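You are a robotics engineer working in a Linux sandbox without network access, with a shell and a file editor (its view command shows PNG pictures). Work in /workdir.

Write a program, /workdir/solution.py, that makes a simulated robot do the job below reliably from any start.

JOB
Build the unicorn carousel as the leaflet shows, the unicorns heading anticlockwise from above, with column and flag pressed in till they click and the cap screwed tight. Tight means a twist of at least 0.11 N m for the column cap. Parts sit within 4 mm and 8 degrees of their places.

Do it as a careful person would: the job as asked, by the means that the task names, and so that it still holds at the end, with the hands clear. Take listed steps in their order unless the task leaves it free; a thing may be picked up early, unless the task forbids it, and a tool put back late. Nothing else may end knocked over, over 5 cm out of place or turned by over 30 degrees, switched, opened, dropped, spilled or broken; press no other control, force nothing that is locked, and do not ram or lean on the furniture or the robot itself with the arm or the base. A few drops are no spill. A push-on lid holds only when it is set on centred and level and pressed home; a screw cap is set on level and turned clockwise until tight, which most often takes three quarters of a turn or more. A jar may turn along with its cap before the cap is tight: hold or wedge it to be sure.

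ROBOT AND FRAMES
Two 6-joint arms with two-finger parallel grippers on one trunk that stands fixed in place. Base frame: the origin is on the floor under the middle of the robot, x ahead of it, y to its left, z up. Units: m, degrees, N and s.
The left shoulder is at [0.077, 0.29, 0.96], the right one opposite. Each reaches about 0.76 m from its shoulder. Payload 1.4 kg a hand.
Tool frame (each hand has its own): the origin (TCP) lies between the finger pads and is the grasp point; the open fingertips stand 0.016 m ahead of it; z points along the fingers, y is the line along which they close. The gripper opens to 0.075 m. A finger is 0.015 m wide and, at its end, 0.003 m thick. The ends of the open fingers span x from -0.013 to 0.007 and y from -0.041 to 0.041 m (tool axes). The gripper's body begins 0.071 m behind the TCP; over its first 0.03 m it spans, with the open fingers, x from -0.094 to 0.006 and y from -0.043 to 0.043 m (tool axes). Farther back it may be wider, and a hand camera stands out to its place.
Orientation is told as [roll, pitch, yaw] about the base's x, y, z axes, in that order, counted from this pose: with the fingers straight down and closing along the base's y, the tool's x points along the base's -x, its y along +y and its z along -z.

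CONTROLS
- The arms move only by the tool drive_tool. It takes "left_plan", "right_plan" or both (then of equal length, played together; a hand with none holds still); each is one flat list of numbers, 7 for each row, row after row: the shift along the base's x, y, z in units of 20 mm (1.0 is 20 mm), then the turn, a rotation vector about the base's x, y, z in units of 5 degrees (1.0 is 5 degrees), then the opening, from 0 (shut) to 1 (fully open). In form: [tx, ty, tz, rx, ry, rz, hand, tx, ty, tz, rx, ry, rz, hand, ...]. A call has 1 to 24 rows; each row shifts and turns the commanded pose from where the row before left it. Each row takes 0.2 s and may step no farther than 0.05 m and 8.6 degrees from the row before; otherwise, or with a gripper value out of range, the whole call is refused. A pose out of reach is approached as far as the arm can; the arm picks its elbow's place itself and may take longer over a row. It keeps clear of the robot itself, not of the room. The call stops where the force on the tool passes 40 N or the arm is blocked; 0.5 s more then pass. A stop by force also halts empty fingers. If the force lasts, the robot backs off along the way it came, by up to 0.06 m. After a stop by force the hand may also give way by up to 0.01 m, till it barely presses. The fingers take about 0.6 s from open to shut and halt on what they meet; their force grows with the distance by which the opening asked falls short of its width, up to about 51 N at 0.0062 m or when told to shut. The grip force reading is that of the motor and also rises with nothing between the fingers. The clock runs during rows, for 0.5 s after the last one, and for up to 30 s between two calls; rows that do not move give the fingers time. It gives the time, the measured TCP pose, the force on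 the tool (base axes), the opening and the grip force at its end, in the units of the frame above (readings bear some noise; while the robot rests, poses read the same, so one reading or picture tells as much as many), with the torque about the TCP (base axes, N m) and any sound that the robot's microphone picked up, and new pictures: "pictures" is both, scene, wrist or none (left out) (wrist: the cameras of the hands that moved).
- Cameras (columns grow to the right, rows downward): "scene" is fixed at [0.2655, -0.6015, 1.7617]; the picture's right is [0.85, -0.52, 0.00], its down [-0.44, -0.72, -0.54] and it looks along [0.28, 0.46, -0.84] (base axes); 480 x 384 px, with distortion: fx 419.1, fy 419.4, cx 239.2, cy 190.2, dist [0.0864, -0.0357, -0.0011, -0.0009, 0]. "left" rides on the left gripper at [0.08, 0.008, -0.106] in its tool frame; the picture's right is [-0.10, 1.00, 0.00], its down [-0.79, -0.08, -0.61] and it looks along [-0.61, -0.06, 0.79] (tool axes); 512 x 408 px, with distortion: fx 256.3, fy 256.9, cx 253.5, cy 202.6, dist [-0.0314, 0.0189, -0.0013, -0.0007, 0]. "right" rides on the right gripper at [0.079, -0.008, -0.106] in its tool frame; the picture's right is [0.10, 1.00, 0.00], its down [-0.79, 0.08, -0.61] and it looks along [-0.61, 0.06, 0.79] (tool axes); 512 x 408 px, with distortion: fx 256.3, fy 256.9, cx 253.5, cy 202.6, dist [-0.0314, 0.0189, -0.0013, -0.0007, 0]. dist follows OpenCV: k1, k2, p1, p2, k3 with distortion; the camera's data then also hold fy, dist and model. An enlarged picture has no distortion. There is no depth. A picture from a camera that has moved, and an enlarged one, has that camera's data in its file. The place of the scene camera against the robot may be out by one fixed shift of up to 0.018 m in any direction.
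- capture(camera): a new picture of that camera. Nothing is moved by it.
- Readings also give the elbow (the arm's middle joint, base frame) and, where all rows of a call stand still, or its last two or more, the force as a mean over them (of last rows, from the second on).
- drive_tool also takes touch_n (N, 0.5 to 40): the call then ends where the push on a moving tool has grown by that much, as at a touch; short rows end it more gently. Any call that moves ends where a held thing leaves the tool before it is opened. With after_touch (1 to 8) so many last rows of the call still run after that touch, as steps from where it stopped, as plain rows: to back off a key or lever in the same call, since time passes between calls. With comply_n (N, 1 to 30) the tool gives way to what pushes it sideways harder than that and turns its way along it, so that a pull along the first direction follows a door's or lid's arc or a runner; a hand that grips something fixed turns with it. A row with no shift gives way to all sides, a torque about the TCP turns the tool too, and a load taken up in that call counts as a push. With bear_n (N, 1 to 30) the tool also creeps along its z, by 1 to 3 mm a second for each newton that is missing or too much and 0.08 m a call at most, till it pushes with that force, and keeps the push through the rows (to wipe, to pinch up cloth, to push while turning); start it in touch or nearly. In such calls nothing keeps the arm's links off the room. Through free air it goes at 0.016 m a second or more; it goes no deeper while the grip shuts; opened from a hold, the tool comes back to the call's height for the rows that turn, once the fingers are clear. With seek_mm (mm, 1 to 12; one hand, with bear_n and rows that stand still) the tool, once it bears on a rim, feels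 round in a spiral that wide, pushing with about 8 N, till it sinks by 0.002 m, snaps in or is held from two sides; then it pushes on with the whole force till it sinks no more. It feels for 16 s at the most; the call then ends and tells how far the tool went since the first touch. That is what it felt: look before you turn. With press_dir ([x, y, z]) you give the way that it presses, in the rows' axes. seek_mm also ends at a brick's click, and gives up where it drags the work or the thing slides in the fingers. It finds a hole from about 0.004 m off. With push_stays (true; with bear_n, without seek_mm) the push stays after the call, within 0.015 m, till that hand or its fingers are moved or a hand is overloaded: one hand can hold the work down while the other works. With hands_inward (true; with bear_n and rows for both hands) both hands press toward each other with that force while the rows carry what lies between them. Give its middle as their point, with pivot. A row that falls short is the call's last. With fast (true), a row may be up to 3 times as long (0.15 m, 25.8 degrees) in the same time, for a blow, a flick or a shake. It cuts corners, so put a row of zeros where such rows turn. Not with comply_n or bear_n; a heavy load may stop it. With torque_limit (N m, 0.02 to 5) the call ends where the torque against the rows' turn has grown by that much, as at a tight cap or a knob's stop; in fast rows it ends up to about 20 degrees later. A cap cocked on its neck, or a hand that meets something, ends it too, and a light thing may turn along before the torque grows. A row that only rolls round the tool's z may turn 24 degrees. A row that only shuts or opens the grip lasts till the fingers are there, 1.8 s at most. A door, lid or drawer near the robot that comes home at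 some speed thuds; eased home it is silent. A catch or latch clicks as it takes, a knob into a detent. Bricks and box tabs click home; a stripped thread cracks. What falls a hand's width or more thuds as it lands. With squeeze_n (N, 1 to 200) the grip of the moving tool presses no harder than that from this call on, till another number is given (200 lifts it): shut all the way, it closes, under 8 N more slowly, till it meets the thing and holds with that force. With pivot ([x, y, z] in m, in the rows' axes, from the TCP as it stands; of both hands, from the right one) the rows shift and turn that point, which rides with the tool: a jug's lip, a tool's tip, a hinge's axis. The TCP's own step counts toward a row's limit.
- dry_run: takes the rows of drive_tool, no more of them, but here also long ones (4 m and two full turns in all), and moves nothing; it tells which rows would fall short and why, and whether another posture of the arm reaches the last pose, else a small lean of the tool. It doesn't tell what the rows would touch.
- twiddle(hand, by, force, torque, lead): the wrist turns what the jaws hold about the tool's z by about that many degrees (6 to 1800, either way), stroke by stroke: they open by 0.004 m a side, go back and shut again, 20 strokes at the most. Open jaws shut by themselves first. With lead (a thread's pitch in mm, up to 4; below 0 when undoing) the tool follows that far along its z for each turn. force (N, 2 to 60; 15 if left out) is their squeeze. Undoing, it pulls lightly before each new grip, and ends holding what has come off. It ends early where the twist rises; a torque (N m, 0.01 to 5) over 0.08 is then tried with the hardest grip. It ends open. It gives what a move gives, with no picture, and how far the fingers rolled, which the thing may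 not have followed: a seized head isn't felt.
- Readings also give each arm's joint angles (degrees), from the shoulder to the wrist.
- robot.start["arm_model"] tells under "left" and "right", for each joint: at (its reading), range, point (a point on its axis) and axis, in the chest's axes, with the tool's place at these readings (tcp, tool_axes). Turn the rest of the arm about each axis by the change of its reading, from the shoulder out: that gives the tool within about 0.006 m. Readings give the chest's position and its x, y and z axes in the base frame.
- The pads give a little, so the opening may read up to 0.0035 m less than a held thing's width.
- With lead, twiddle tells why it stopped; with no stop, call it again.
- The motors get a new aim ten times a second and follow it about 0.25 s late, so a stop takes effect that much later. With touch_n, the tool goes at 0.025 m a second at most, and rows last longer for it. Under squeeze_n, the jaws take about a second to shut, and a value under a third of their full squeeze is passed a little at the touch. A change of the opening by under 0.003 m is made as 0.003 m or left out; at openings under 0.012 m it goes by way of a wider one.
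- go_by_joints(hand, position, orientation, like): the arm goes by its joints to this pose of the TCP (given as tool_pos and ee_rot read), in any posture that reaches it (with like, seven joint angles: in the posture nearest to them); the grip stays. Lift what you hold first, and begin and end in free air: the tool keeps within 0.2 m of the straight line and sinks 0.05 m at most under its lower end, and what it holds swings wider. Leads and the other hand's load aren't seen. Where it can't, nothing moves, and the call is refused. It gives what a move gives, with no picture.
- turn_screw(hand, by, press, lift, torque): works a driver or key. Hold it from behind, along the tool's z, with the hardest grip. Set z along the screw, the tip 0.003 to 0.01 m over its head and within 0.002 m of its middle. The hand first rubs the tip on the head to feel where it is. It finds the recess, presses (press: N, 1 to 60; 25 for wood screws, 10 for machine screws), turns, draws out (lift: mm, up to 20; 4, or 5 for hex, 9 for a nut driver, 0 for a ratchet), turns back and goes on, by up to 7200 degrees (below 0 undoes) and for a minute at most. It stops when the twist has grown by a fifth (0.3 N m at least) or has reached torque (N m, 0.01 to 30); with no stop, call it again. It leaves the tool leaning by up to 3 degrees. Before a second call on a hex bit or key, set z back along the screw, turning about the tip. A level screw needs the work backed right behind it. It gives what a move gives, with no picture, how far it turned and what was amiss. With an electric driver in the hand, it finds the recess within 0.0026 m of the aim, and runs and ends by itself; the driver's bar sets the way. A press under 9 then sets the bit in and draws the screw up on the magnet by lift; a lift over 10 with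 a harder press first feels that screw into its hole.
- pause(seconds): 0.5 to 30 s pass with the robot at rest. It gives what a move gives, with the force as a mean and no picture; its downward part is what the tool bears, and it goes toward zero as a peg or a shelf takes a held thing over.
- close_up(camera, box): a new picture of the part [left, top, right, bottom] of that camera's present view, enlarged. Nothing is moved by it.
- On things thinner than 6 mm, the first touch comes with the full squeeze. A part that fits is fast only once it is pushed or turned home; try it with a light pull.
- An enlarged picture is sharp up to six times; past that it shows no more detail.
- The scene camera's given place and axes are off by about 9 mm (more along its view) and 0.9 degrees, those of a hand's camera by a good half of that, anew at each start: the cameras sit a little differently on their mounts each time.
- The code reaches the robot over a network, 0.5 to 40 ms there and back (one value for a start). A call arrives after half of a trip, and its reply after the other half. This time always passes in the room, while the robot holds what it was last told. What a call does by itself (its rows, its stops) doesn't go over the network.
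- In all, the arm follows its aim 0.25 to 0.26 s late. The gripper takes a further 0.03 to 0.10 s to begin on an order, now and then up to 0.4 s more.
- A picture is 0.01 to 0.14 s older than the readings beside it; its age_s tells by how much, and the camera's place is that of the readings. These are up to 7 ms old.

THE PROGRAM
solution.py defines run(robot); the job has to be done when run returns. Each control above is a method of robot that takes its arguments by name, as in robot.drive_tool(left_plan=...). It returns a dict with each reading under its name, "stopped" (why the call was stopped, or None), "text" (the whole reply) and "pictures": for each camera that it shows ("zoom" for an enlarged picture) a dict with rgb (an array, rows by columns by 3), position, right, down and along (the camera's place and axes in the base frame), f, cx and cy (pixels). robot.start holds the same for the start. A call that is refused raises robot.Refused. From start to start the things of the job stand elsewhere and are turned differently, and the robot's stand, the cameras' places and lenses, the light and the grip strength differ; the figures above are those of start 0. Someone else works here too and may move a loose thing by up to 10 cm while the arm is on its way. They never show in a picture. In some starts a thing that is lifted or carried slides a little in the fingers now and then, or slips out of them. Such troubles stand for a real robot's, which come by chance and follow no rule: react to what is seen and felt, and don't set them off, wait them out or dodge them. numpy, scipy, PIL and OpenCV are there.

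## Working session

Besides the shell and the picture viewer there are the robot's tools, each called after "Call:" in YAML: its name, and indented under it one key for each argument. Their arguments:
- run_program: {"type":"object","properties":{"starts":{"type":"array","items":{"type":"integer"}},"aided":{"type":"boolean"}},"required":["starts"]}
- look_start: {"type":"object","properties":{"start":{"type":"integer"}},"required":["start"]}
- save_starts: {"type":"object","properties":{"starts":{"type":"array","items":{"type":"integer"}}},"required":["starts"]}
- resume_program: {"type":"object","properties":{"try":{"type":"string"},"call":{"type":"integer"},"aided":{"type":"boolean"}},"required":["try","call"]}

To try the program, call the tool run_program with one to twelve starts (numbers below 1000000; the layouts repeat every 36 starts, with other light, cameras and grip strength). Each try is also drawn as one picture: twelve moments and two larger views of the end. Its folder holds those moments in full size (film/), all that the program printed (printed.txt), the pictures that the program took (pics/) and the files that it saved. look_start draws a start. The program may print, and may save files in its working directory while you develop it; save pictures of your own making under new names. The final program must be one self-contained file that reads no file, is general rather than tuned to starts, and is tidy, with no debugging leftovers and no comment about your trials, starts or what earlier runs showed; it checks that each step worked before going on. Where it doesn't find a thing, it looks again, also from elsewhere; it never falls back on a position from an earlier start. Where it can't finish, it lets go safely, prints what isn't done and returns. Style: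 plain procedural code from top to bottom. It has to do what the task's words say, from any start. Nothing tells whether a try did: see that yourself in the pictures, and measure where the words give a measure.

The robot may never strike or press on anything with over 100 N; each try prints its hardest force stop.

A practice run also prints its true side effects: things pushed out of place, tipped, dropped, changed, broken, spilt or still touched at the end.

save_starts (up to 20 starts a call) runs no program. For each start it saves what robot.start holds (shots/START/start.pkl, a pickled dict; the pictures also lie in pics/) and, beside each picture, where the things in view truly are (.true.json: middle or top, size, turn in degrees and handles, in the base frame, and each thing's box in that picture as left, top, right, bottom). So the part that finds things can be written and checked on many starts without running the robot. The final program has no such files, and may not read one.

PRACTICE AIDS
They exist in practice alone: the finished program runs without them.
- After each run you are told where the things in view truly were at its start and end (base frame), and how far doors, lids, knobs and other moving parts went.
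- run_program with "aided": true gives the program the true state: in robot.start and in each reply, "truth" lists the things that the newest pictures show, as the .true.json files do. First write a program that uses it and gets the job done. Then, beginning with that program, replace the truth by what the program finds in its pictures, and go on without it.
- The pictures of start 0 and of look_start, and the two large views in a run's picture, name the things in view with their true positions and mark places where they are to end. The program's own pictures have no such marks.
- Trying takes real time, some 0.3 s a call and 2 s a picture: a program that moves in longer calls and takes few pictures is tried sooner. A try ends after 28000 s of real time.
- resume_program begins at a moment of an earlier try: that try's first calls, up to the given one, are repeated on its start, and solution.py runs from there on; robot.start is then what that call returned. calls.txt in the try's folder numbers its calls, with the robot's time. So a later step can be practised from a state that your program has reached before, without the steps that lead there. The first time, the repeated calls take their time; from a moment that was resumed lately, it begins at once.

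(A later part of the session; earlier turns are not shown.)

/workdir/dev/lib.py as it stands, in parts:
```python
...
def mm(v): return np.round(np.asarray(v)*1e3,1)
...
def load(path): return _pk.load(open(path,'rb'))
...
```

View /tmp/a.png

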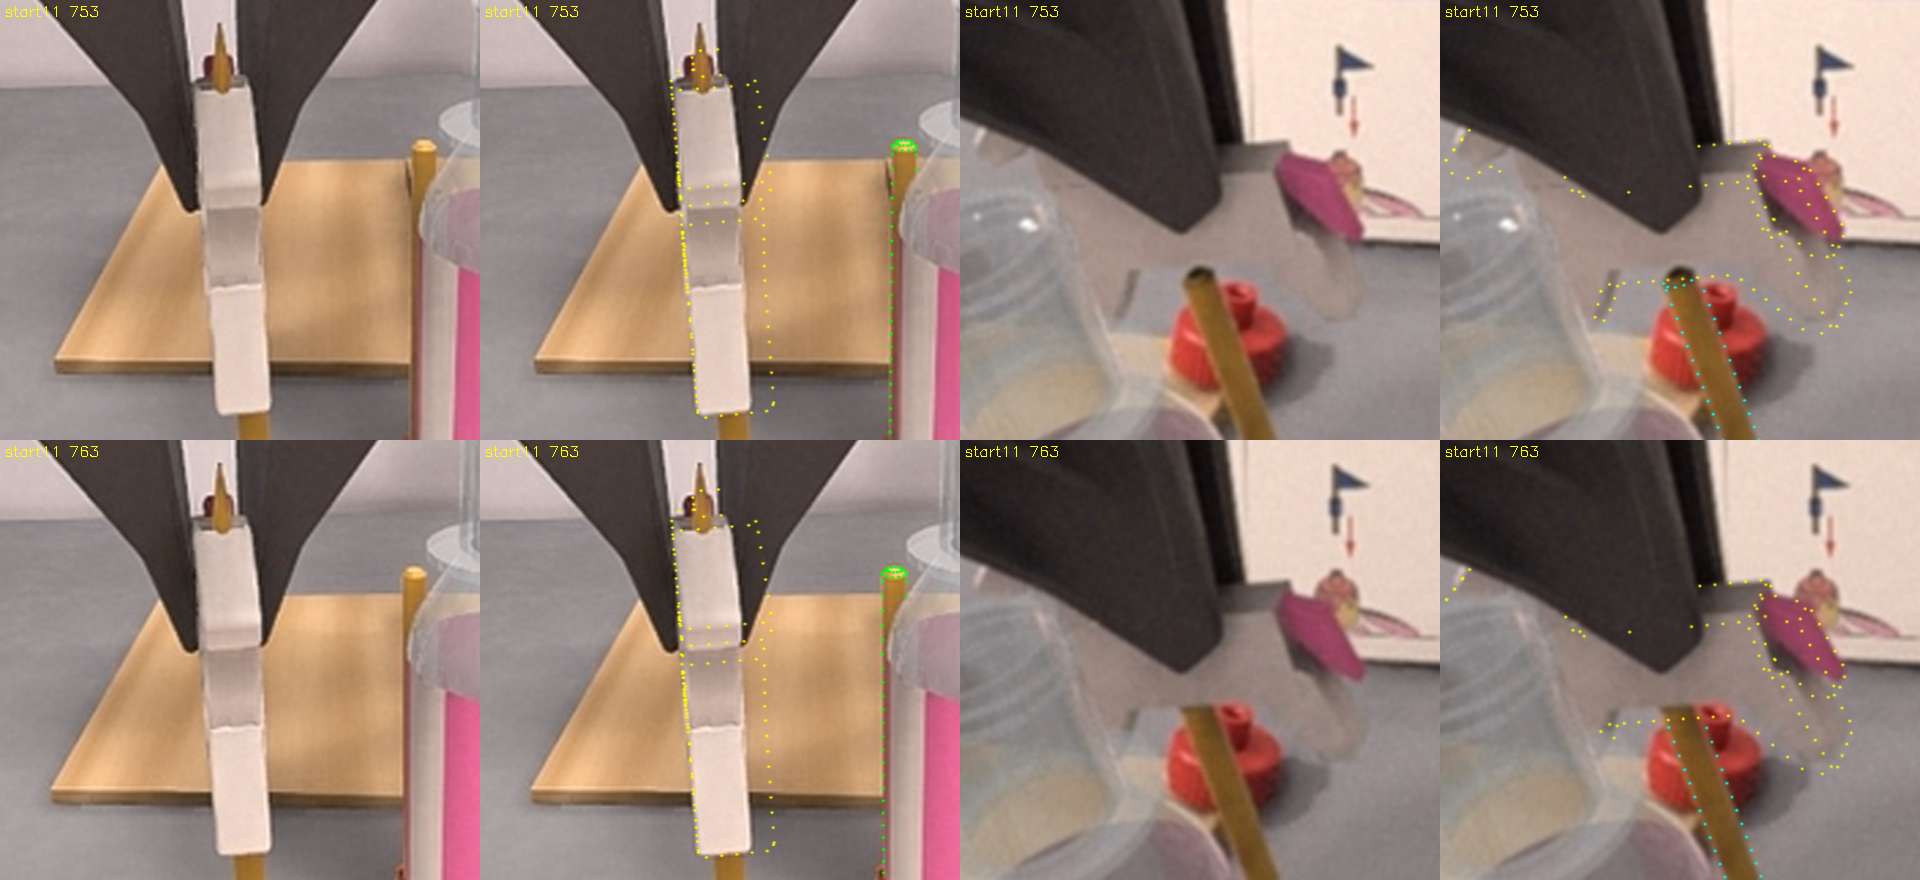

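```bash
cd /workdir && for r in runs/069_start* runs/068_start*; do echo == $r; grep -E -A2 "take (white|purple|fallen) unicorn" $r/log.txt | grep -E "take|squashed|width" | cut -c1-110 | awk '{printf "%s ", $0; if ($2=="width") printf "\n"}' | sed -E 's/share [0-9.]+ colours [0-9.]+ \[[^]]*\]\[[^]]*\]//' | cut -c1-170; grep -E "MISHAP" $r/log.txt | grep unicorn | cut -c1-100 | head -5; done; cat src/30_motion*
```

```text
== runs/069_start11
[612|1223] take white unicorn left  [614|1230]   width 11.8 14.3 [-0.9 -1.2 -0.7][-0.32 -0.05 -0.08] 
[645|1286] take purple unicorn left  [648|1294]   width 11.8 13.2 [0.8 0.3 0.8][ 0.31 -0.58 -0.78] 
[685|1371] take white unicorn left  [688|1379]   width 11.4 28.1 [-0.3 -0.3  0.4][-0.11 -0.17  0.56] 
[916|1732] take white unicorn left  [920|1742]   squashed 7.2 [922|1746]   width 10.3 3.5 [ 1.  -0.1  0.3][ 0.32 -0.65 -0.11] 
[1055|1955] take white unicorn left  [1058|1962]   squashed 8.7 [1060|1966]   width 12.5 0.1 [-0.2 -0.2  0. ][-0.17 -0.27 -0.04] 
[1113|2106] take white unicorn left  [1117|2116]   squashed 8.4 [1119|2120]   width 8.7 8.2 [-0.4 -1.3  1. ][-0.76 -0.31 -0.21] 
[1143|2183] take fallen unicorn left  [1147|2192]   width 46.0 9.9 [ 0.4  1.5 -0.5][ 0.67 -0.8  -1.01] 
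[1164|2241] take fallen unicorn left  [1169|2252]   width 46.0 6.9 [-2.  -0.  -1.1][-0.01 -0.41 -0.17] 
[1185|2293] take fallen unicorn left  [1189|2302]   width 45.6 6.4 [ 1.2 -0.1  0.5][ 0.41 -0.5   0.05] 
[791|1511] MISHAP the white unicorn does not go on
[896|1677] MISHAP the white unicorn does not go on
[1036|1901] MISHAP the white unicorn does not go on
[1066|1978] MISHAP the white unicorn is not to be seen in the hand
[1078|2012] MISHAP the white unicorn is not to be seen in the hand
== runs/069_start15
[583|1177] take white unicorn left  [588|1189]   width 11.9 10.8 [-0.2  0.2 -0.6][ 0.32 -0.69 -0.11] 
[825|1527] take white unicorn left  [830|1538]   squashed 7.9 [832|1543]   width 10.6 2.2 [ 0.4 -0.9  0.3][-0.64 -0.93 -0.82] 
[862|1605] take purple unicorn left  [867|1616]   width 11.7 14.3 [ 0.3  0.7 -0.9][-0.4  -0.72  0.4 ] 
[894|1675] take purple unicorn left  [898|1685]   width 11.9 11.4 [-0.4  0.7  0.6][-0.35 -0.96 -0.91] 
[1055|1945] take white unicorn left  [1059|1955]   width 11.7 10.1 [-1.6  1.  -0.5][ 0.08 -0.48 -0.01] 
[682|1310] MISHAP the white unicorn does not go on
[808|1480] MISHAP the white unicorn does not go on
[1004|1831] MISHAP the purple unicorn does not go on
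== runs/069_start18
[609|1303] take purple unicorn right  [613|1313]   width 11.9 13.0 [-0.4  0.3  0.3][ 0.65  0.55 -0.42] 
[834|1679] take purple unicorn right  [838|1689]   squashed 8.0 [840|1692]   width 10.1 3.1 [-0.  0.  0.][-0.01 -0.29  0.42] 
[879|1775] take white unicorn left  [883|1784]   width 11.5 11.4 [-1.7  0.3  0.2][-0.03  0.1   0.38] 
[939|1886] take white unicorn left  [941|1891]   width 11.5 24.1 [-1.  -0.3 -1.3][-0.31  0.29 -0.04] 
[955|1927] take white unicorn right  [960|1938]   squashed 8.0 [962|1941]   width 10.1 3.1 [-0.6 -0.1  1.2][-0.05 -0.38  0.31] 
[994|1998] take purple unicorn left  [996|2004]   width 11.5 24.1 [-2.7 -0.5 -2.1][-0.2   0.06 -0.07] 
[1012|2048] take purple unicorn left  [1016|2057]   squashed 8.8 [1018|2061]   width 8.0 12.0 [0.2 0.1 0.3][-1.47 -0.47 -0.3 ] 
[1033|2104] take purple unicorn left  [1035|2109]   squashed 8.8 [1037|2113]   width 12.6 0.0 [ 3.6 -0.4  1.8][-0.27 -0.55  0.2 ] 
[1064|2186] take purple unicorn left  [1066|2192]   squashed 7.3 [1068|2195]   width 15.4 0.1 [ 3.4 -3.2  1.6][-0.64 -0.64 -0.25] 
[1084|2241] take purple unicorn left  [1088|2251]   squashed 8.8 [1090|2255]   width 10.5 2.5 [-0.3 -0.1 -0.9][-0.08  0.1  -0.07] 
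[1103|2287] take purple unicorn left  [1107|2297]   squashed 8.8 [1109|2301]   width 10.1 0.1 [-0.5  0.7 -1.2][ 0.83 -0.12  0.29] 
[1125|2344] take purple unicorn left  [1127|2350]   squashed 8.4 [1129|2354]   width 10.5 3.0 [-0.7 -0.6 -0.1][-0.23 -0.31 -0.44] 
[1142|2389] take purple unicorn left  [1144|2395]   squashed 7.3 [1146|2398]   width 10.9 2.8 [ 0.5  0.3 -1.5][-0.05 -0.29  0.3 ] 
[1160|2437] take purple unicorn right  [1165|2448]   squashed 8.4 [1167|2452]   width 11.2 2.4 [-1.1 -3.  -1.2][-0.11  0.1   0.29] 
[1186|2500] take purple unicorn right  [1189|2507]   squashed 8.8 [1191|2511]   width 13.6 0.8 [-1.5  0.1 -1.8][ 0.28  0.17 -0.13] 
[1215|2574] take purple unicorn right  [1218|2581]   squashed 8.4 [1220|2585]   width 15.4 0.0 [ 0.5 -1.   0.3][-0.74 -0.41 -0.54] 
[1235|2628] take purple unicorn right  [1239|2638]   squashed 8.8 [1241|2641]   width 10.1 2.9 [-1.5  0.2 -0.2][-0.15  0.26  0.06] 
[1253|2673] take purple unicorn right  [1256|2680]   squashed 8.4 [1258|2684]   width 10.5 22.2 [-1.4  0.7 -3.3][ 0.14  0.39 -0.17] 
[1273|2726] take purple unicorn right  [1290|2772] take purple unicorn right share 0.72 colours 0.90 [ 0.8 -1.   0.5][-0.82 -1.51  0.21] [1292|2778]   squashed 8.8 [1294|
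[1306|2811] take purple unicorn right  [1309|2819]   squashed 7.3 [1311|2823]   width 11.2 15.5 [ 3.  -0.6  1.6][-0.02 -0.82  0.14] 
[1331|2871] take purple unicorn right  [1335|2880]   squashed 7.3 [1337|2884]   width 14.0 2.0 [ 1.6 -2.3  2.1][-1.3  -0.54 -0.67] 
[1353|2927] take purple unicorn right  [1357|2937]   squashed 8.4 [1359|2940]   width 11.2 1.8 [-0.1  1.   0.9][ 0.06 -0.04  0.13] 
[1372|2973] take purple unicorn right  [1375|2981]   squashed 8.8 [1377|2984]   width 15.7 0.0 [ 0.5 -0.2  0.2][-0.87  0.59  0.06] 
[1392|3024] take purple unicorn right  [1396|3034]   squashed 8.4 [1398|3038]   width 15.4 0.0 [-3.3  1.1 -0. ][-0.13  0.96  0.12] 
[1413|3080] take purple unicorn right  [1416|3088]   squashed 8.4 [1418|3092]   width 10.9 1.8 [ 2.  -0.7  0.7][-0.37 -0.63 -0.05] 
[1435|3142] take purple unicorn right  [1437|3148]   squashed 6.3 [1439|3151]   width 8.8 7.7 [ 1.  -0.4  0.4][-0.41 -0.38 -0.21] 
[1451|3185] take purple unicorn right  [1454|3192]   squashed 8.8 [1456|3196]   width 12.6 0.1 [0.6 0.8 0.1][ 0.34 -0.53  0.1 ] 
[701|1438] MISHAP the purple unicorn does not go on
[817|1632] MISHAP the purple unicorn does not go on
[1068|2195] MISHAP the hand is not holding the purple unicorn properly
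[1220|2585] MISHAP the hand is not holding the purple unicorn properly
[1337|2884] MISHAP the hand is not holding the purple unicorn properly
== runs/069_start19
[727|1325] take purple unicorn left  [730|1333]   width 11.6 12.3 [ 0.7  0.3 -0.8][ 0.25  0.24 -0.04] 
[769|1411] take white unicorn left  [774|1422]   width 11.6 14.5 [ 1.  -0.1 -0.7][ 0.47  0.14 -0.2 ] 
[813|1500] take purple unicorn left  [818|1512]   width 11.6 13.2 [-1.7 -0.5 -0.9][-0.1   0.82 -0.19] 
[868|1609] take white unicorn left  [871|1617]   width 11.6 13.5 [1.3 0.3 0.5][ 0.05 -0.82 -0.02] 
== runs/069_start2
[742|1416] take white unicorn left  [746|1427]   width 11.7 12.5 [-0.   0.1 -0.3][0.29 0.56 0.13] 
[779|1484] take purple unicorn right  [784|1495]   width 11.4 11.9 [-0.   0.8  1.7][-1.61  1.46  2.29] 
[848|1621] take purple unicorn left  [852|1631]   width 11.2 24.1 [1.8 0.3 0.7][ 0.2  -0.92  0.33] 
[885|1697] take white unicorn left  [888|1705]   width 11.7 14.2 [-1.   0.7 -1.1][-0.42  0.39  0.13] 
[901|1738] take white unicorn left  [906|1750]   squashed 7.5 [908|1754]   width 8.3 11.1 [-0.9 -0.2 -0.6][-0.56  0.73 -0.18] 
[922|1789] take white unicorn left  [925|1796]   squashed 7.5 [927|1800]   width 10.9 2.0 [1.5 0.2 0.2][ 0.71 -0.76  0.17] 
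[941|1838] take white unicorn left  [945|1848]   squashed 8.1 [947|1852]   width 10.7 2.4 [-0.9 -0.   0.8][0.26 0.72 0.74] 
[962|1894] take white unicorn left  [966|1903]   squashed 7.3 [968|1907]   width 9.1 6.2 [-0.5 -0.  -1.5][ 0.59  0.44 -0.55] 
[995|1987] take white unicorn left  [1000|1998]   squashed 7.3 [1002|2002]   width 9.1 7.7 [ 0.2 -0.2 -0.3][-0.93  0.03 -0.26] 
[1031|2083] take white unicorn right  [1036|2094]   squashed 1.3 [1038|2098]   width 11.2 0.0 [ 7.4  8.7 11. ][ 2.22 -2.52  1.04] 
[1053|2141] take fallen unicorn left  [1056|2149]   width 44.7 8.9 [-1.3  0.6 -0.5][-0.32  0.55 -0.04] 
[1071|2190] take fallen unicorn left  [1074|2197]   width 46.3 4.8 [ 0.9  1.1 -0.4][ 0.53 -0.42  0.07] 
[1092|2253] take fallen unicorn left  [1097|2264]   width 46.5 7.2 [-3.2  2.1 -1.8][ 0.86  0.74 -0.05] 
[1115|2315] take fallen unicorn left  [1119|2324]   width 45.0 9.2 [0.  0.1 0.1][ 0.6  -0.47  0.32] 
[1137|2373] take fallen unicorn right  [1141|2382]   width 46.3 9.0 [0.9 1.9 1.5][ 0.84  0.34 -0.3 ] 
[1158|2430] take fallen unicorn left  [1161|2437]   width 43.9 4.1 [-1.3  1.3 -2.7][0.31 0.31 0.  ] 
[1179|2490] take fallen unicorn left  [1183|2499]   width 46.3 8.9 [ 0.3 -0.8 -0.1][-0.32 -0.18  0.14] 
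[1200|2547] take fallen unicorn left  [1203|2554]   width 45.5 7.3 [-1.2 -0.4 -0.3][-0.05  0.27 -0.19] 
[980|1942] MISHAP the white unicorn cannot be taken
[1058|2152] MISHAP the hand is not holding the fallen unicorn properly
[1076|2200] MISHAP the hand is not holding the fallen unicorn properly
[1099|2268] MISHAP the hand is not holding the fallen unicorn properly
[1121|2327] MISHAP the hand is not holding the fallen unicorn properly
== runs/069_start4
[847|1607] take white unicorn left  [852|1618]   width 11.3 26.1 [ 0.3 -0.1  0.5][ 0.02 -0.65  0.01] 
[884|1685] take purple unicorn left  [886|1692]   width 11.3 26.9 [-1.3 -0.8 -0.9][-0.21  0.09 -0.28] 
[925|1776] take white unicorn left  [928|1784]   width 11.6 14.3 [ 0.5 -0.   0.4][ 0.08 -0.64  0.15] 
[976|1892] take purple unicorn left  [980|1902]   width 11.8 14.5 [-0.4 -0.9  0. ][0.76 0.13 0.1 ] 
[957|1831] MISHAP the white unicorn is not in its place
== runs/068_start12
[603|1193] take white unicorn left  [607|1203]   width 11.7 14.5 [ 0.1 -0.  -0.4][-0.01  0.26 -0.13] 
[647|1265] take purple unicorn left  [651|1275]   width 11.7 13.3 [-0.3  0.1  0.1][-0.01  0.3  -0.69] 
[688|1365] take white unicorn left  [692|1374]   width 11.2 25.8 [-0.8 -0.8 -1.3][-0.36 -0.34 -0.58] 
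[726|1455] take purple unicorn left  [730|1465]   width 11.7 14.9 [0.1 0.1 0.1][ 0.21 -0.43  0.43] 
== runs/068_start13
[643|1307] take purple unicorn left  [646|1316]   width 11.7 13.5 [ 1.4 -0.5  1.1][ 0.06 -0.56 -0.51] 
[682|1377] take white unicorn left  [686|1387]   width 11.2 24.0 [-0.7  0.1 -1.2][ 0.27 -0.29 -0.4 ] 
[730|1484] take white unicorn left  [733|1493]   width 11.2 25.3 [1.  0.2 1.2][ 0.26 -0.75 -0.28] 
[769|1576] take purple unicorn left  [772|1585]   width 11.7 12.2 [0.9 0.3 0.9][ 0.01 -0.73 -0.  ] 
== runs/068_start16
[610|1190] take purple unicorn left  [612|1195]   width 11.6 22.2 [-1.1 -0.2 -1.1][-0.21  0.05 -0.05] 
[642|1246] take white unicorn left  [646|1256]   width 11.6 26.5 [ 0.4 -0.9  0.3][-0.14 -0.42 -0.02] 
[719|1387] take white unicorn left  [722|1395]   width 11.6 14.5 [-1.3 -0.3 -1.1][-0.18 -0.45 -0.25] 
[765|1488] take purple unicorn left  [769|1498]   width 11.6 13.2 [ 0.5 -0.1 -0.3][0.1  0.53 0.11] 
== runs/068_start17
[769|1568] take white unicorn left  [772|1578]   width 11.8 11.2 [-0.1  0.   0.2][ 0.29 -0.08 -0.29] 
[820|1692] take white unicorn left  [822|1699]   width 11.6 13.2 [-0.8 -0.7 -0.6][-0.29 -0.18 -0.01] 
[854|1764] take purple unicorn left  [857|1772]   width 11.3 24.9 [-0.  -0.2 -0.7][-0.18 -0.1   0.57] 
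[872|1814] take purple unicorn right  [876|1823]   squashed 8.9 [878|1826]   width 10.4 2.8 [-3.8 -0.6 -1.2][1.18 0.56 1.68] 
[917|1914] take purple unicorn left  [920|1923]   width 11.6 13.9 [-0.5  0.1 -0.4][-0.18 -0.04  0.36] 
== runs/068_start18
# --------------------------------------------------------------------------------------- motion

def take_readings(reply):
    for arm in WORLD["arms"]:
        joints = read_joints(arm, reply)
        arm["slack"] = np.clip(arm["slack"] + (joints - arm["read"]) / arm["play"], -1, 1)
        arm["read"] = joints
        arm["width"] = reply[arm["side"] + "_grip_width"]
        arm["wrench"] = np.r_[reply[arm["side"] + "_force"], reply[arm["side"] + "_moment"]]
        if arm["held"]:
            arm["held"].update(pose=tool_now(arm) @ arm["grip"], squash=squash_in(arm))
    for sound in re.findall(r"\b(snap|pop)\b", reply.get("text", "")):
        WORLD["clicked"] = sound == "snap"
    WORLD["reply"] = reply  #D


def squash_in(arm):
    """How the jaws press a thin-walled part out of shape, in its own frame."""
    thing = arm["held"]
    narrow = (arm["width"] / MM + 0.8) / HOLDS[thing["kind"]][0] if thing["kind"] in THIN else 1
    narrow = np.clip(narrow, 0.7, 1)
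    frame = standing(thing["shape"]["middle"], arm["grip"][1, :3], UP + 0.01)
    return frame @ np.diag([narrow ** -0.28, narrow ** -0.28, narrow, 1]) @ inv(frame)


def drive(arm, commands, **options):
    """Send joint commands, a row or more for each, and give the wrist time to come to rest."""
    if np.isnan(commands).any():
        raise Trouble(f"a place is out of the {arm['side']} arm's reach")
    joints, commands = [arm["command"]], [*commands, commands[-1], commands[-1]]
    for command in np.clip(commands, LOWEST - RESERVE, HIGHEST + RESERVE):
        step = difference(*tool_pose(arm["stand"], np.array([command, joints[-1]])))
        count = int(max(norm(step[:3]) / 0.04, norm(step[3:]) / (7 * DEG),
                        abs(command - joints[-1]).max() / (9 * DEG))) + 1
        joints.extend(np.linspace(joints[-1], command, count + 1)[1:])
    poses = tool_pose(arm["stand"], np.array(joints))
    steps = difference(poses[1:], poses[:-1]) / np.repeat([0.02, 5 * DEG], 3)
    rows = np.c_[steps, np.full(len(steps), arm["opening"] / JAW)]
    for first in range(0, len(rows), 24):
        plan = rows[first:first + 24]
        reply = WORLD["robot"].drive_tool(**{arm["side"] + "_plan": plan.ravel().tolist()},
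                                          **options)
        arm["command"] = joints[first + len(plan)]
        take_readings(reply)
        trace(arm, plan, reply)  #D
        if reply["stopped"]:
            for one in WORLD["arms"]:
                one["command"] = one["read"].copy()
            raise Stopped(f"the {arm['side']} arm was stopped")
        if "out of reach" in reply["text"]:
            command_anew(arm, reply)
            raise Trouble(f"the {arm['side']} arm fell short")


def command_anew(arm, reply):
    """Make the commanded pose, which is not known after a row that fell short, the measured one."""
    arm["command"] = arm["read"].copy()
    try:
        take_readings(WORLD["robot"].go_by_joints(
            hand=arm["side"], position=reply[arm["side"] + "_tool_pos"],
            orientation=reply[arm["side"] + "_ee_rot"], like=reply[arm["side"] + "_joint angles"]))
    except WORLD["robot"].Refused:
        say("go_by_joints refused")  #D
        pass


def lag_for(arm, way):
    """How far the command has to lead joints that move this way (+1 or -1), or rest (0)."""
    return arm["lag"].mean(0) + way * (arm["lag"][1] - arm["lag"][0]) / 2


def give_for(arm, joints, point, force, torque=(0, 0, 0)):
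    """How far the command has to lead the joints to put a force on a point of the tool."""
    frames = link_frames(arm["root"], joints)
    torques = np.r_[force, torque] @ jacobian(frames, carry(frames[..., 6, :, :], point))
    return torques * (1 / STIFFNESS + arm["sag"])


def load_for(arm, joints):
    weight = WEIGHTS.get(arm["held"]["kind"], 0) if arm["held"] else 0
    return give_for(arm, joints, np.zeros(3), weight * UP) if weight else 0


def command_for(arm, joints, way):
    lead = arm["play"] * way + lag_for(arm, way) + load_for(arm, joints)
    return joints - bent(arm, joints) + lead


def learn_lag(arm, way):
    """Update the lags of the joints that have just come to rest after moving this way."""
    lag = arm["command"] - arm["read"] - load_for(arm, posture(arm))
    error = np.clip(lag - lag_for(arm, way), -DEG, DEG) * abs(way)
    _DBG.setdefault("lags", []).append((arm["side"], arm["read"], way, lag, bool(arm["held"])))  #D
    arm["lag"] += error * np.array([0.35 - 0.15 * way, 0.35 + 0.15 * way])


def ways_along(path):
    """Which way each joint has last moved, at each of a path's postures after the first."""
    anchor, ways = path[0], [np.zeros(6)]
    for joints in path[1:]:
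        moving = abs(joints - anchor) > 0.2 * DEG
        ways.append(np.where(moving, np.sign(joints - anchor), ways[-1]))
        anchor = np.where(moving, joints, anchor)
    return ways[1:]


def follow(arm, path, pace=0.035, learn=True):
    """Move through the postures of a path, gently at both ends; pace is the longest row."""
    path = np.vstack([posture(arm), path])
    if np.isnan(path).any():
        raise Trouble(f"a way is out of the {arm['side']} arm's reach")
    hops = difference(*[tool_pose(arm["root"], ends) for ends in (path[1:], path[:-1])])
    lengths = np.maximum(norm(hops[:, :3], axis=1), 0.3 * abs(np.diff(path, axis=0)).max(1))
    marks = np.r_[0, np.cumsum(lengths + 1e-9)]
    count = int(marks[-1] / pace) + 3
    speed = np.minimum(np.minimum(np.arange(count) + 0.8, np.arange(count)[::-1] + 0.4), 2)
    where = np.cumsum(speed) / speed.sum() * marks[-1]
    rows = np.stack([np.interp(where, marks, column) for column in path.T], 1)
    ways = ways_along([path[0], *rows])
    drive(arm, [command_for(arm, row, way) for row, way in zip(rows, ways)])
    if learn:
        learn_lag(arm, ways[-1] * (ways[-1] * (path[-1] - rows[len(rows) // 2]) > 0.7 * DEG))


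def line(arm, start, end):
    """The postures along a straight line between two tool poses."""
    step = difference(end, start)
    count = int(max(norm(step[:3]) / 0.01, norm(step[3:]) / (4 * DEG))) + 2
    poses = np.array([nudged(start, step * part) for part in np.linspace(0, 1, count)])
    joints = solve_joints(arm["root"], poses)
    if leeway(joints).min() < -3.5 * DEG:
        raise Trouble("a straight move is out of reach")
    return joints


def glide(arm, goal, pace=0.012, learn=True):
    follow(arm, line(arm, tool_now(arm), goal)[1:], pace, learn)


def gauge_for(shifts, turns, slant=(0, 0)):
    """A matrix that measures errors against tolerances in mm and degrees; up may be aslant."""
    tolerances = np.diag(np.r_[np.broadcast_to(shifts, 3) * MM, np.broadcast_to(turns, 3) * DEG])
    tolerances[:2, 2] = tolerances[2, 2] * np.asarray(slant)
    return inv(tolerances)


def settle(arm, goal, point, gauge, tries):
    """Bring a point that rides on the tool precisely to where the goal pose puts it.

    Sticking joints cannot make small steps and stop with some scatter. So as few joints as
    will do are moved, each from a little way off, until the readings pass the gauge.
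    """
    for _ in range(tries):
        joints = posture(arm)
        frames = link_frames(arm["root"], joints)
        here = frames[6] @ shift(*point)
        error = gauge @ difference(goal @ shift(*point), here)
        if abs(error).max() < 1:
            return
        effect = jacobian(frames, here[:3, 3])
        options = []
        for chosen in np.array(list(itertools.product((0, 1), repeat=6))[1:]):
            part = gauge @ effect * chosen
            change = np.linalg.solve(part.T @ part + np.eye(6) / (4 * DEG) ** 2, part.T @ error)
            cost = norm(error - part @ change) ** 2 + norm(part * SCATTER) ** 2
            options.append((cost, change, chosen))
        _, change, chosen = min(options, key=lambda option: option[0])
        short = abs(change) < 0.6 * DEG
        rising = short & (abs(effect[2]) > 0.1)
        way = np.where(rising, -np.sign(effect[2]), np.sign(change)) * chosen
        end = command_for(arm, joints + change, way)
        start = np.where(short, command_for(arm, joints + change - way * 0.7 * DEG, -way),
                         command_for(arm, joints, way))
        start = np.where(chosen, start, end)
        drive(arm, [start] * (1 + short[chosen > 0].any())
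              + [start + (end - start) * part for part in (0.45, 0.75, 0.92, 1)])
        if _DBG.get("settle"): say("    e", md(inv(gauge) @ error), "want", dg(change), "miss", dg(posture(arm) - joints - change), "lag", dg(arm["command"] - arm["read"]))  #D
        arm["slack"] = np.where(chosen, way, arm["slack"])
        learn_lag(arm, way)


def set_jaws(arm, opening, **options):
    arm["opening"] = float(np.clip(opening, 0, JAW))
    drive(arm, [arm["command"]], **options)
```

```bash
cd /workdir && cat > dev/u2.py <<'EOF'
import sys,glob,pickle,os,re
from lib import *
for d in sorted(glob.glob('/workdir/runs/06[789]_start*')):
    print('==',d[14:]);last=None;row=[]
    L=open(d+'/log.txt').read().splitlines()
    ev={int(l[1:].split('|')[0]):l for l in L if 'MISHAP' in l}
    for f in sorted(glob.glob(d+'/looks/*.pkl')):
        D=pickle.load(open(f,'rb'));P,arm,thing,spread,span=D['args']
        if not thing or 'unicorn' not in thing['kind'] or isinstance(spread,str): 
            if row: print(*row);row=[]
            continue
        if not row:
            h=inv(arm['grip']);row=[os.path.basename(f)[:4],thing['kind'][:3],arm['side'][0],'tcp',mm(h[:3,3]),'z',h[:3,2].round(2),'open',mm(arm['opening']),'w']
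        row.append(f"{arm['width']*1e3:.1f}")
    if row: print(*row)
EOF
./py u2.py | cut -c1-230
```

```text
== 067_start10
0594 whi l tcp [ 5.5 -0.  30.8] z [-0.65  0.   -0.76] open 10.5 w 10.3 10.3 10.3 10.3 11.6 11.8 11.8 11.8 11.8 11.8 11.8 11.8 11.8 11.8 11.8 11.8 11.8 11.8 11.8 11.8 11.8 11.8 11.8 11.8 11.8 11.8 11.8 11.8 11.8 11.8 11.8 11.8 11.8
== 067_start11
== 067_start12
== 067_start13
0644 whi l tcp [ 8.  -0.  30.4] z [-0.67  0.   -0.74] open 10.5 w 10.7 10.7 10.7 10.7 10.7 10.7 10.7 10.7 10.7 10.7 10.7 10.7 10.7 10.7 10.7 10.9 10.9 10.9 10.9 10.9 10.9 11.7 11.7 11.7 11.7 11.7 11.7 11.7 11.7 11.7 11.7 11.7 11.7
== 067_start14
== 067_start15
== 067_start2
== 067_start4
== 068_start12
0612 whi l tcp [ 3.6 -0.  32.7] z [-0.42  0.   -0.91] open 0.0 w 11.7 11.7 11.7 11.7 11.7 11.7 11.7 11.7
0656 pur l tcp [ 2.6  0.  30.1] z [-0.03  0.   -1.  ] open 0.0 w 11.9 11.9 11.9 11.9 11.9
0697 whi l tcp [ 5.1  0.  31.7] z [-0.42  0.   -0.91] open 0.0 w 11.4 11.4 11.4 11.4
0735 pur l tcp [ 1.7  0.  31. ] z [-0.44  0.   -0.9 ] open 0.0 w 11.7 11.7 11.7 11.7 11.7
== 068_start13
0652 pur l tcp [ 4.3  0.  30.7] z [-0.5   0.   -0.86] open 0.0 w 11.7 11.7 11.7 11.7 11.7 11.7
0692 whi l tcp [ 2.4  0.  31.3] z [-0.62  0.   -0.79] open 0.0 w 11.7 11.7 11.7 11.7 11.7
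0738 whi l tcp [ 4.6  0.  31.3] z [-0.47  0.   -0.88] open 0.0 w 11.7 11.7 11.7 11.7
0777 pur l tcp [ 2.5  0.  30.9] z [-0.59  0.   -0.81] open 0.0 w 11.7 11.7 11.7 11.7
== 068_start16
0618 pur l tcp [ 4.2 -0.  31.2] z [-0.57  0.   -0.82] open 0.0 w 11.6 11.6 11.6 11.6 11.6
0651 whi l tcp [ 6.3 -0.  30.6] z [-0.69  0.   -0.72] open 0.0 w 11.6 11.6 11.6 11.6 11.6 11.6 11.6 11.6 11.6 11.6 11.6 11.6
0728 whi l tcp [ 7.3  0.  29.8] z [-0.59  0.   -0.81] open 0.0 w 11.6 11.6 11.6 11.6 11.6 11.6
0775 pur l tcp [ 4.2 -0.  31.2] z [-0.57  0.   -0.82] open 0.0 w 11.6 11.6 11.6 11.6 11.6 11.6 11.6 11.6 11.6 11.6
== 068_start17
0777 whi l tcp [ 0.1 -0.  31.4] z [-0.45  0.   -0.89] open 0.0 w 11.8 11.8 11.8 11.8 11.8 11.8
0827 whi l tcp [ 0.1 -0.  31.4] z [-0.45  0.   -0.89] open 0.0 w 11.8 11.8 11.8 11.8 11.8 11.8
0883 pur r tcp [ 6.  0. 28.] z [-0.79  0.   -0.61] open 10.5 w 10.3 10.3 10.3 10.8
0925 pur l tcp [ 1.1 -0.  30.2] z [-0.45  0.   -0.89] open 0.0 w 11.8 11.8 11.8 11.8 11.8
== 068_start18
== 069_start11
0619 whi l tcp [ 4.  -0.  30.6] z [-0.46  0.   -0.89] open 0.0 w 11.8 11.8 11.8 11.8 11.8 11.8
0653 pur l tcp [ 2.3 -0.  31.3] z [-0.59  0.   -0.81] open 0.0 w 11.8 11.8 11.8 11.8 11.8
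0693 whi l tcp [ 2.9  0.  29.9] z [-0.66  0.   -0.76] open 0.0 w 8.7 8.7 8.7 8.7 8.7 8.7 8.7 8.7 8.7 8.7 8.7 8.7 8.7 8.7 8.7 8.7 8.7 8.7 8.7 8.7 8.7 8.7 8.7 8.7 8.7 8.7 8.7 8.7 8.7 8.7 8.7 8.7 8.7 8.7 8.7 8.7 8.7 8.7 8.7 8.7 8.7 8
0927 whi l tcp [ 5.2  0.  28.4] z [-0.75  0.   -0.66] open 10.5 w 10.3 10.3 10.3 10.3 10.3 10.3 10.3 10.3 10.3 10.3 10.3 10.3 10.3 10.3 10.3 10.3 10.3 10.3 10.3 10.3 10.3 10.3 10.3 10.3 10.3 10.3 10.3 10.3 10.3
1066 whi l tcp [ 6.   0.  32.1] z [-0.7   0.   -0.71] open 10.5 w 10.6 10.6
1124 whi l tcp [ 7.8 -0.  28.3] z [-0.76  0.   -0.66] open 10.5 w 10.3
== 069_start15
0593 whi l tcp [-1.3 -0.  30.6] z [-0.04  0.   -1.  ] open 0.0 w 11.9 11.9 11.9 11.9 11.9 11.9 11.9 11.9 11.9 11.9 11.9 11.9 11.9 11.9 11.9 11.9 11.9 11.9 11.9 11.9 11.9 11.9 11.9 11.9 11.9 11.9 11.9 11.9 11.9 11.9 11.9 11.9 11.9 
0837 whi l tcp [ 2.8 -0.  32. ] z [-0.44  0.   -0.9 ] open 10.5 w 10.6 10.6 10.6 10.6 11.9
0873 pur l tcp [-2.6  0.  32.1] z [ 0.5  -0.   -0.86] open 0.0 w 11.7 11.7 11.7 11.7
0904 pur l tcp [-0.4  0.  30.7] z [-0.02  0.   -1.  ] open 0.0 w 11.9 11.9 11.9 11.9 11.9 11.9 11.9 11.9 11.9 11.9 11.9 11.9 11.9 11.9 11.9 11.9 11.9 11.9 11.9 11.9 11.9 11.9 11.9 11.9 11.9 11.9 11.9 11.9 11.9 11.9 11.9 11.9 11.9
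1065 whi l tcp [ 1.1  0.  30.5] z [ 0.03 -0.   -1.  ] open 0.0 w 11.9 11.9 11.9 11.9
== 069_start18
0619 pur r tcp [-3.  -0.  30.8] z [ 0.05  0.   -1.  ] open 0.0 w 8.8 8.8 8.8 8.8 8.8 8.8 8.8 8.8 8.8 8.8 8.8 8.8 8.8 8.8 8.8 8.8 8.8 8.8 8.8 8.8 8.8 8.8 8.8 8.8 8.8 8.8 8.8 8.8 8.8 8.8 8.8 8.8 8.8 8.8 8.8 8.8 8.8 8.8 8.8 8.8 8.8 8
0845 pur r tcp [-4.  0. 30.] z [ 0.11  0.   -0.99] open 10.5 w 10.1 10.1 10.1 11.9 11.9
0888 whi l tcp [-3.2 -0.  31.5] z [ 0.46 -0.   -0.89] open 0.0 w 11.9 11.9 11.9 11.9 11.9 11.9 11.9 11.9 11.9 11.9 11.9 11.9 11.9
0967 whi r tcp [-8.6  0.  29.1] z [ 0.78 -0.   -0.62] open 10.5 w 10.5 10.5 10.1 10.1 10.1 11.9 11.9
== 069_start19
0735 pur l tcp [10.4 -0.  29.6] z [-0.82  0.   -0.58] open 0.0 w 11.6 11.6 11.6 11.6 11.6
0779 whi l tcp [ 8.2  0.  28.2] z [-0.81  0.   -0.58] open 0.0 w 11.6 11.6 11.6 11.6 11.6 11.6
0824 pur l tcp [ 9.4 -0.  29.9] z [-0.8  0.  -0.6] open 0.0 w 11.6 11.6 11.6 11.6 11.6 11.6 11.6
0876 whi l tcp [ 8.9  0.  31. ] z [-0.79  0.   -0.61] open 0.0 w 11.6 11.6 11.6 11.6
== 069_start2
0751 whi l tcp [ 6.5 -0.  32.2] z [-0.69  0.   -0.72] open 0.0 w 11.7 11.7 11.7 11.7 11.7 11.7 11.7
0789 pur r tcp [ 8.7  0.  31. ] z [-0.8  0.  -0.6] open 0.0 w 11.7 11.7 11.7 11.7 11.7 11.7 11.7 11.7
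0858 pur l tcp [12.8  0.  30.2] z [-0.75  0.   -0.66] open 0.0 w 11.2 11.2 11.2 11.2 11.2
== 069_start4
0857 whi l tcp [ 4.7 -0.  30.2] z [-0.63  0.   -0.77] open 0.0 w 11.8 11.8 11.8 11.8
0892 pur l tcp [ 3.8 -0.  29.3] z [-0.64  0.   -0.77] open 0.0 w 11.8 11.8 11.8 11.8 11.8
0933 whi l tcp [10.9 -0.  28.1] z [-0.8  0.  -0.6] open 0.0 w 11.6 11.6 11.6 11.6 11.6 11.6
0986 pur l tcp [ 8.6 -0.  29.2] z [-0.72  0.   -0.69] open 0.0 w 11.8 11.8 11.8 11.8 11.8 11.8
```

```bash
cd /workdir; ls dev | tr '\n' ' '; for r in runs/069_start*; do grep -E -A1 "take (canopy|cap|crown)" $r/log.txt | grep -E "take|width" | cut -c1-40 | paste - - ; done
```

```text
__pycache__ b1.py b2.py c1.py c2.py c3.py cal.pkl cal1.py cal2.py cal3.py cal4.py crop.py debug.py ed.py f1.py f2.py f3.py f4.py fake.py fit fit.py fits.py kin.py lib.py log.txt meas.py n1.py n2.py n3.py o1.py o2.py o20.py o21.py o22.py o23.py o24.py o3.py o4.py o5.py o6.py o7.py o8.py o9.py old_join.py pfit.py plot.py rect.py show.py stages.py sv.py t_body.py t_cal.py t_common.py t_leaf.py t_parts.py t_survey.py t_x.py t_y.py u1.py u2.py v1.py [1086|2008] take canopy left share 0.83 	[1091|2019]   width 31.0 2.3 [1.6 1.6 1.
[1110|2061] take cap left share 0.79 col	[1115|2071]   width 32.0 6.1 [-0.3  0.7 
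[1316|2441] take crown left share 0.79 c	[1321|2454]   width 38.7 6.7 [2.2 0.3 6.
[895|1661] take canopy left share 0.79 c	[897|1667]   width 30.0 1.3 [ 2.5 -0.2  
[921|1706] take cap right share 0.80 col	[923|1712]   width 31.6 6.0 [ 1.3 -0.6  
[1311|2339] take crown left share 0.70 c	[1314|2346]   width 39.2 4.5 [-1.9  0.6 
[150|373] take cap left share 0.83 colou	[152|378]   width 32.0 6.9 [-0.5  0.9 -0
[165|409] take crown left share 0.77 col	[167|415]   width 38.3 7.0 [ 2.3 -0.8  3
[1019|1974] take canopy left share 0.82 	[1022|1980]   width 31.0 1.4 [ 2.5 -0.7 
[1132|2261] take cap left share 0.82 col	[1134|2266]   width 31.7 4.6 [0.4 1.9 1.
[1348|2658] take crown left share 0.71 c	[1352|2666]   width 39.8 7.2 [ 0.9  0.8 
```

```bash
cd /workdir && cat src/90_steps* src/99_run*
```

```text
# ------------------------------------------------------------------------------------ the steps

def job_for(kind, carrier, hole=(0, 0), yaw=0.0):
    return {"kind": kind, "carrier": carrier,
            "seat": shift(*np.r_[hole, FITS[kind].seated] * MM) @ turn(Z, yaw)}


def offer(kind):
    """A loose part of this kind and, for each arm, grasps of it with their costs.

    Grasps that it takes a stopover to get are among them, at a price.
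    """
    loose = [thing for thing in things_of(kind) if not thing["placed"]]
    thing = min(loose, key=lambda thing: norm(middle_of(thing) - middle_of(carousel()[0])))
    holds, costs = [rows[:400] for rows in fitting_grasps(kind)]
    takes = [ways_to_take(arm, thing) for arm in WORLD["arms"]]
    return thing, [(arm, np.r_[own, holds], np.r_[own_costs, costs + 6])
                   for arm, (own, _, own_costs) in zip(WORLD["arms"], takes)]


def choose(jobs):
    """The job that is best done next, the part for it and the spin that the deck needs first."""
    if "pole" not in (jobs[0]["kind"], jobs[0]["carrier"]["kind"]):
        return jobs[0], things_of(jobs[0]["kind"])[0], 0
    offers = {kind: offer(kind) for kind in sorted({job["kind"] for job in jobs})}
    best = (np.inf, 0, jobs[0])
    for spin in sorted(np.arange(-170, 181, 17.0) * DEG, key=abs):
        price = 1.5 * (spin != 0) + abs(spin) / (150 * DEG)
        if price + 1 > best[0]:
            break
        spin_model(spin)
        for job in jobs:
            thing, ways = offers[job["kind"]]
            for arm, holds, costs in ways:
                found = ways_to_put(arm, job["kind"], holds, costs, goal_for(job), all_but(thing))
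                for *_, cost in found[2:3]:               # a rare way might not be found again
                    best = min(best, (cost + price, spin, job), key=lambda option: option[0])
        spin_model(-spin)
    say("choose", best[2]["kind"], f"{best[0]:.1f}", dg(best[1]))  #D
    return best[2], offers[best[2]["kind"]][0], best[1]


def put(job, thing):
    """Take a part, unless a hand has it already, set it on its carrier and let it go."""
    arm = holder_of(thing) or fetch(thing, goal_for(job))["arm"]
    thing["on its way"] = True
    bring(arm, job)
    say(arm["side"], dg(posture(arm)))  #D
    has_poles = any(pole["placed"] for pole in things_of("pole"))
    look(arm, mouth_of(thing), (3, 3), 21 if has_poles else 45)
    if job["kind"] == "canopy":
        aim(arm, job)
    else:
        engage(arm, job)
        (thread if job["carrier"]["kind"] == "pole" else seat)(arm, job)
    let_go(arm, thing)
    return arm


def holder_of(thing):
    return next((arm for arm in WORLD["arms"] if arm["held"] is thing), None)


def find_on_carrier(job, thing, pictures):
    """Look for a part that was let go at its seat, then higher up; tells whether it is there."""
    way, scores = FITS[job["kind"]], []
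    looked(pictures, pictures[0]["arm"], thing, "on", job)  #D
    poses = [target_for(job, thing, height) for height in np.arange(way.seated, way.clear + 2, 2)]
    for thing["pose"] in poses:
        scores.append(colour_share(pictures, thing))
    for thing["pose"] in (poses[0], poses[np.argmax(scores)], poses[-1]):
        study(pictures, thing, (2, 4), 9)
        share, colours = share_of([thing]), colour_share(pictures, thing)
        say("ON", f"share {share:.2f} colours {colours:.2f} of {max(scores):.2f}", md(difference(thing["pose"], poses[0])))  #D
        if share > 0.4 and colours > max(0.2, 0.6 * max(scores)) and share + colours > 0.85:
            thing["sure"] = True
            return True
    return find_tipped(job, thing, pictures)


def find_tipped(job, thing, pictures):
    """Look for a part that hangs askew on its carrier's top; tells whether it is there."""
    way = FITS[job["kind"]]
    thing["pose"] = target_for(job, thing, way.meets - 3)
    for tilt in (10, 10, 5, 3):
        guesses = tipped(thing["pose"], way.mouth * MM * UP, tilt, 12)
        share = refine(thing, pictures, guesses, 4 * MM, (3, 5))
    colours, offset = colour_share(pictures, thing), offset_of(job, thing, way.meets)
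    say("TIPPED", f"share {share:.2f} colours {colours:.2f}", offset, dg(lean(thing["pose"])))  #D
    thing["sure"] = share > 0.55 and colours > 0.4 and norm(offset / [1, 1, 2]) < 9
    return thing["sure"]


def is_home(job, thing):
    """Whether a part that was found on its carrier sits as it should."""
    offset = offset_of(job, thing, FITS[job["kind"]].seated)
    spin = difference(thing["pose"], target_for(job, thing, FITS[job["kind"]].seated))[5]
    return (norm(offset[:2]) < 3.5 and abs(offset[2]) < 2.8 and abs(spin) < 5.5 * DEG
            and (job["kind"] not in CLICKING or WORLD["clicked"]))


def correct(job, thing):
    """Grip a part that is stuck on its carrier, or sits askew, and help it home."""
    way, height = FITS[job["kind"]], height_of(job, thing)
    plan = plan_transfer(thing, {"poses": target_for(job, thing, min(height, way.released))[None],
                                 "costs": np.zeros(1), "rise": 0.01})
    if plan is None:
        raise Trouble(f"the {job['kind']} is stuck out of reach")
    arm = grip(thing, plan)
    watch(arm, thing, mouth_of(thing), [])
    askew = lean(thing["pose"], job["carrier"]["pose"][:3, 2]) > 6 * DEG
    anew = height > way.meets - (12 if askew else 2)
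    if anew:
        glide(arm, shift(z=max(way.meets + 5 - height, 5) * MM) @ tool_now(arm))
        look(arm, mouth_of(thing), (3, 3), 9)
        (aim if job["kind"] == "canopy" else engage)(arm, job)
    if way.forces:
        seat(arm, job)
    elif job["kind"] != "canopy" or not anew:
        lower(arm, job, max(way.seated + 1, min(height - 10, way.released)))
    let_go(arm, thing)
    return arm


def view_carousel(thing=None):
    """Pictures from two sides of the carousel, which may have been moved, taken by a free hand.

    A thing that may be sitting on it is taken to hide what is behind, if its colours show.
    """
    base, centre = carousel()[0], carry(carousel()[0]["pose"], 0.08 * UP)
    arm = min(WORLD["arms"], key=lambda arm: bool(arm["held"]) + norm(arm["stand"][:3, 3] - centre))
    park(other(arm))
    points = (carry(thing["pose"], thing["shape"]["corners"][::3]) if thing
              else centre + circle(0.06, 0, 8))
    postures = viewpoints(arm, centre, 0.13, (0.3, 0.48), (20, 50))
    pictures = [snap(arm, centre, 0.15)
                for _ in tour(arm, postures, points, all_but(thing), 2, 0.42)]
    if thing:
        thing["sure"] = colour_share(pictures, thing) > 0.5
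    try:
        study(pictures, None, None, 45)
    except Trouble:
        home = base["home"]
        base["home"] = carousel_move(pictures) @ home
        try:
            study(pictures, None, None, 45)
        except Trouble:
            base["pose"] = base["home"] = home
            ride()
            raise
    return pictures


def carousel_move(pictures):
    """The shift over the table that lays the carousel's widest part best on its colours."""
    mark = [one for one in carousel() if one["kind"] in ("base", "deck", "canopy")][-1]
    moves = shift(*lattice(*[np.arange(-0.12, 0.121, 0.004)] * 2).T)
    for one in carousel():
        one["sure"] = False
    scores = support(pictures, evidence(pictures, mark), mark["shape"], moves @ mark["pose"]).sum(1)
    for one in carousel():
        one["sure"] = True
    say("carousel moved", mm(moves[scores.argmax()][:3, 3]))  #D
    return moves[scores.argmax()]


def free_hands(job=None):
    """After a mishap, draw both hands back. A part that is still held well is lifted clear.

    One that is already on its carrier is let go instead: it might jam and lift that, too.
    """
    for arm in sorted(WORLD["arms"], key=lambda arm: -tool_now(arm)[2, 3]):
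        thing = arm["held"]
        if thing and holds_well(arm) and job and not is_engaged(job, thing):
            near_by = norm(offset_of(job, thing, FITS[job["kind"]].seated)[:2]) < 25
            rise = (FITS[job["kind"]].clear + 14 - height_of(job, thing)) * MM if near_by else 0
            glide(arm, shift(z=max(rise, 0.01)) @ tool_now(arm))
        elif thing:
            let_go(arm, thing)
        elif room(arm, posture(arm)[None])[0] < 0.02:
            set_jaws(arm, max(arm["opening"], arm["width"] + 0.012))
            draw_back(arm, WORLD["things"])


def lay_aside(arm):
    """Set the held part down in a free place, or else where it was taken from."""
    thing, (place, hold) = arm["held"], arm["taken"]
    places = free_places(thing)
    options = ways_on(arm, anywhere(places))
    if options:
        place = places[options[0][1]]
    else:
        arm["grip"], place = inv(hold), shift(z=3 * MM) @ place
    park(other(arm))
    set_down(arm, place)
    thing["on its way"] = False


def recover(job, thing, regrip):
    """Find out where things are after a mishap; tells whether the part is on its carrier."""
    free_hands(job)
    if holder_of(thing) and regrip:
        lay_aside(holder_of(thing))
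    if thing.get("on its way") and not holder_of(thing):
        last = thing["pose"]
        thing.update(pose=target_for(job, thing, FITS[job["kind"]].seated), sure=False)
        if find_on_carrier(job, thing, view_carousel(thing)):
            return True
        thing["pose"] = shift(z=TABLE + 0.02 - carry(last, thing["shape"]["middle"])[2]) @ last
    else:
        view_carousel()
    if not holder_of(thing):
        locate(thing)
        thing["on its way"] = False
    return False


def install(jobs):
    """Put on a part for each of these jobs and check it; after a mishap, try again."""
    while jobs:
        job, thing, spin = choose(jobs)
        way = FITS[job["kind"]]
        say("PUT", job["kind"], f"real {_tm.time() - _DBG['t0']:.0f}")  #D
        on_carrier, mishap = False, None
        WORLD["clicked"] &= job["kind"] not in CLICKING
        for attempt in range(9):
            try:
                if mishap:
                    on_carrier, mishap = recover(job, thing, attempt % 3 != 1), None
                    if on_carrier and is_home(job, thing):
                        break
                    spin = 0 if on_carrier or holder_of(thing) else choose([job])[2]
                if spin:
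                    spin_deck(spin)
                arm = (correct if on_carrier else put)(job, thing)
                thing["pose"] = target_for(job, thing, way.seated)
                pictures = both_views(arm, thing, middle_of(thing))
                if find_on_carrier(job, thing, pictures) and is_home(job, thing):
                    break
                raise Trouble(f"the {job['kind']} is not in its place")
            except Trouble as trouble:
                mishap = trouble
                say("MISHAP", trouble)  #D
        else:
            raise mishap
        attach(thing, job)
        jobs = [one for one in jobs if one is not job]
        if _DBG.get("save"): save_world(f"w{len(WORLD['built']):02d}")  #D


def make_room():
    """Move the parts that could not be taken beside the finished carousel farther off."""
    base = carousel()[0]["pose"]
    for thing in things_of(*STRAWS, "canopy", "cap", "crown", "flag"):
        finished = new_thing("carousel", base)
        cost = min(ways_to_take(arm, thing)[2].min(initial=np.inf) for arm in WORLD["arms"])
        WORLD["things"] = all_but(finished)
        say("room", thing["kind"], f"{cost:.1f}")  #D
        if cost > 4.5 and norm(middle_of(thing) - base[:3, 3]) < 0.25:
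            places = free_places(thing)
            places = places[norm(places[:, :2, 3] - base[:2, 3], axis=1) > 0.24]
            try:
                plan = fetch(thing, anywhere(places))
                set_down(plan["arm"], plan["target"])
            except Trouble as trouble:
                say("MISHAP", trouble)  #D
                free_hands()
            locate(thing)


def tighten():
    for attempt in range(4):
        try:
            if attempt:
                free_hands()
                view_carousel()
            return screw_cap(attempt)
        except Trouble as trouble:
            mishap = trouble
            say("MISHAP", trouble)  #D
    raise mishap


def stand_poles():
    deck = things_of("deck")[0]
    install([job_for("pole", deck, hole, 90 * DEG * (k + 1)) for k, hole in enumerate(HOLES)])


def thread_on_poles(*kinds):
    """One part on each pole, the kinds by turns, so that like ones stand opposite."""
    poles = sorted(things_of("pole"), key=lambda pole: bearing(pole["seat"][:3, 3]))
    install([job_for(kinds[k % 2], pole) for k, pole in enumerate(poles)])


def put_on(kind, carrier):
    install([job_for(kind, things_of(carrier)[0])])
STEPS = [("finding the parts", take_stock),
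         ("making room", make_room),
         ("the bearing disc", put_on, "disc", "base"),
         ("the deck", put_on, "deck", "base"),
         ("the column", put_on, "column", "deck"),
         ("the poles", stand_poles),
         ("the straws", thread_on_poles, *STRAWS),
         ("the unicorns", thread_on_poles, *UNICORNS),
         ("the canopy", put_on, "canopy", "column"),
         ("the cap", put_on, "cap", "column"),
         ("screwing the cap tight", tighten),
         ("checking the unicorns' headings", check_headings),
         ("the crown", put_on, "crown", "column"),
         ("the flag", put_on, "flag", "cap"),
         ("checking the headings again", check_headings)]


def leave():
    """Lay down what is still held and draw the arms back."""
    for arm in WORLD["arms"]:
        try:
            if arm["held"] and holds_well(arm):
                lay_aside(arm)
            free_hands()
            park(arm)
        except Trouble as trouble:
            print(f"The {arm['side']} arm stays where it is: {trouble}.")


def run(robot):
    arms = [new_arm("left", 1, robot.start), new_arm("right", -1, robot.start)]
    WORLD.update(robot=robot, arms=arms)
    take_readings(robot.start)
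    first = resumed(robot)  #D
    for number, (_, step, *arguments) in enumerate(STEPS):
        if number < first: continue  #D
        try:
            step(*arguments)
            if _DBG.get("save"): save_world(f"s{number + 1:02d}")  #D
        except (Trouble, robot.Refused) as trouble:
            left = ", ".join(name for name, *_ in STEPS[number:])
            print(f"Stopped, because {trouble}. Not done: {left}.")
            break
    else:
        print("The carousel is built.")
    leave()
    if _DBG.get("save"): save_world("end")  #D
```

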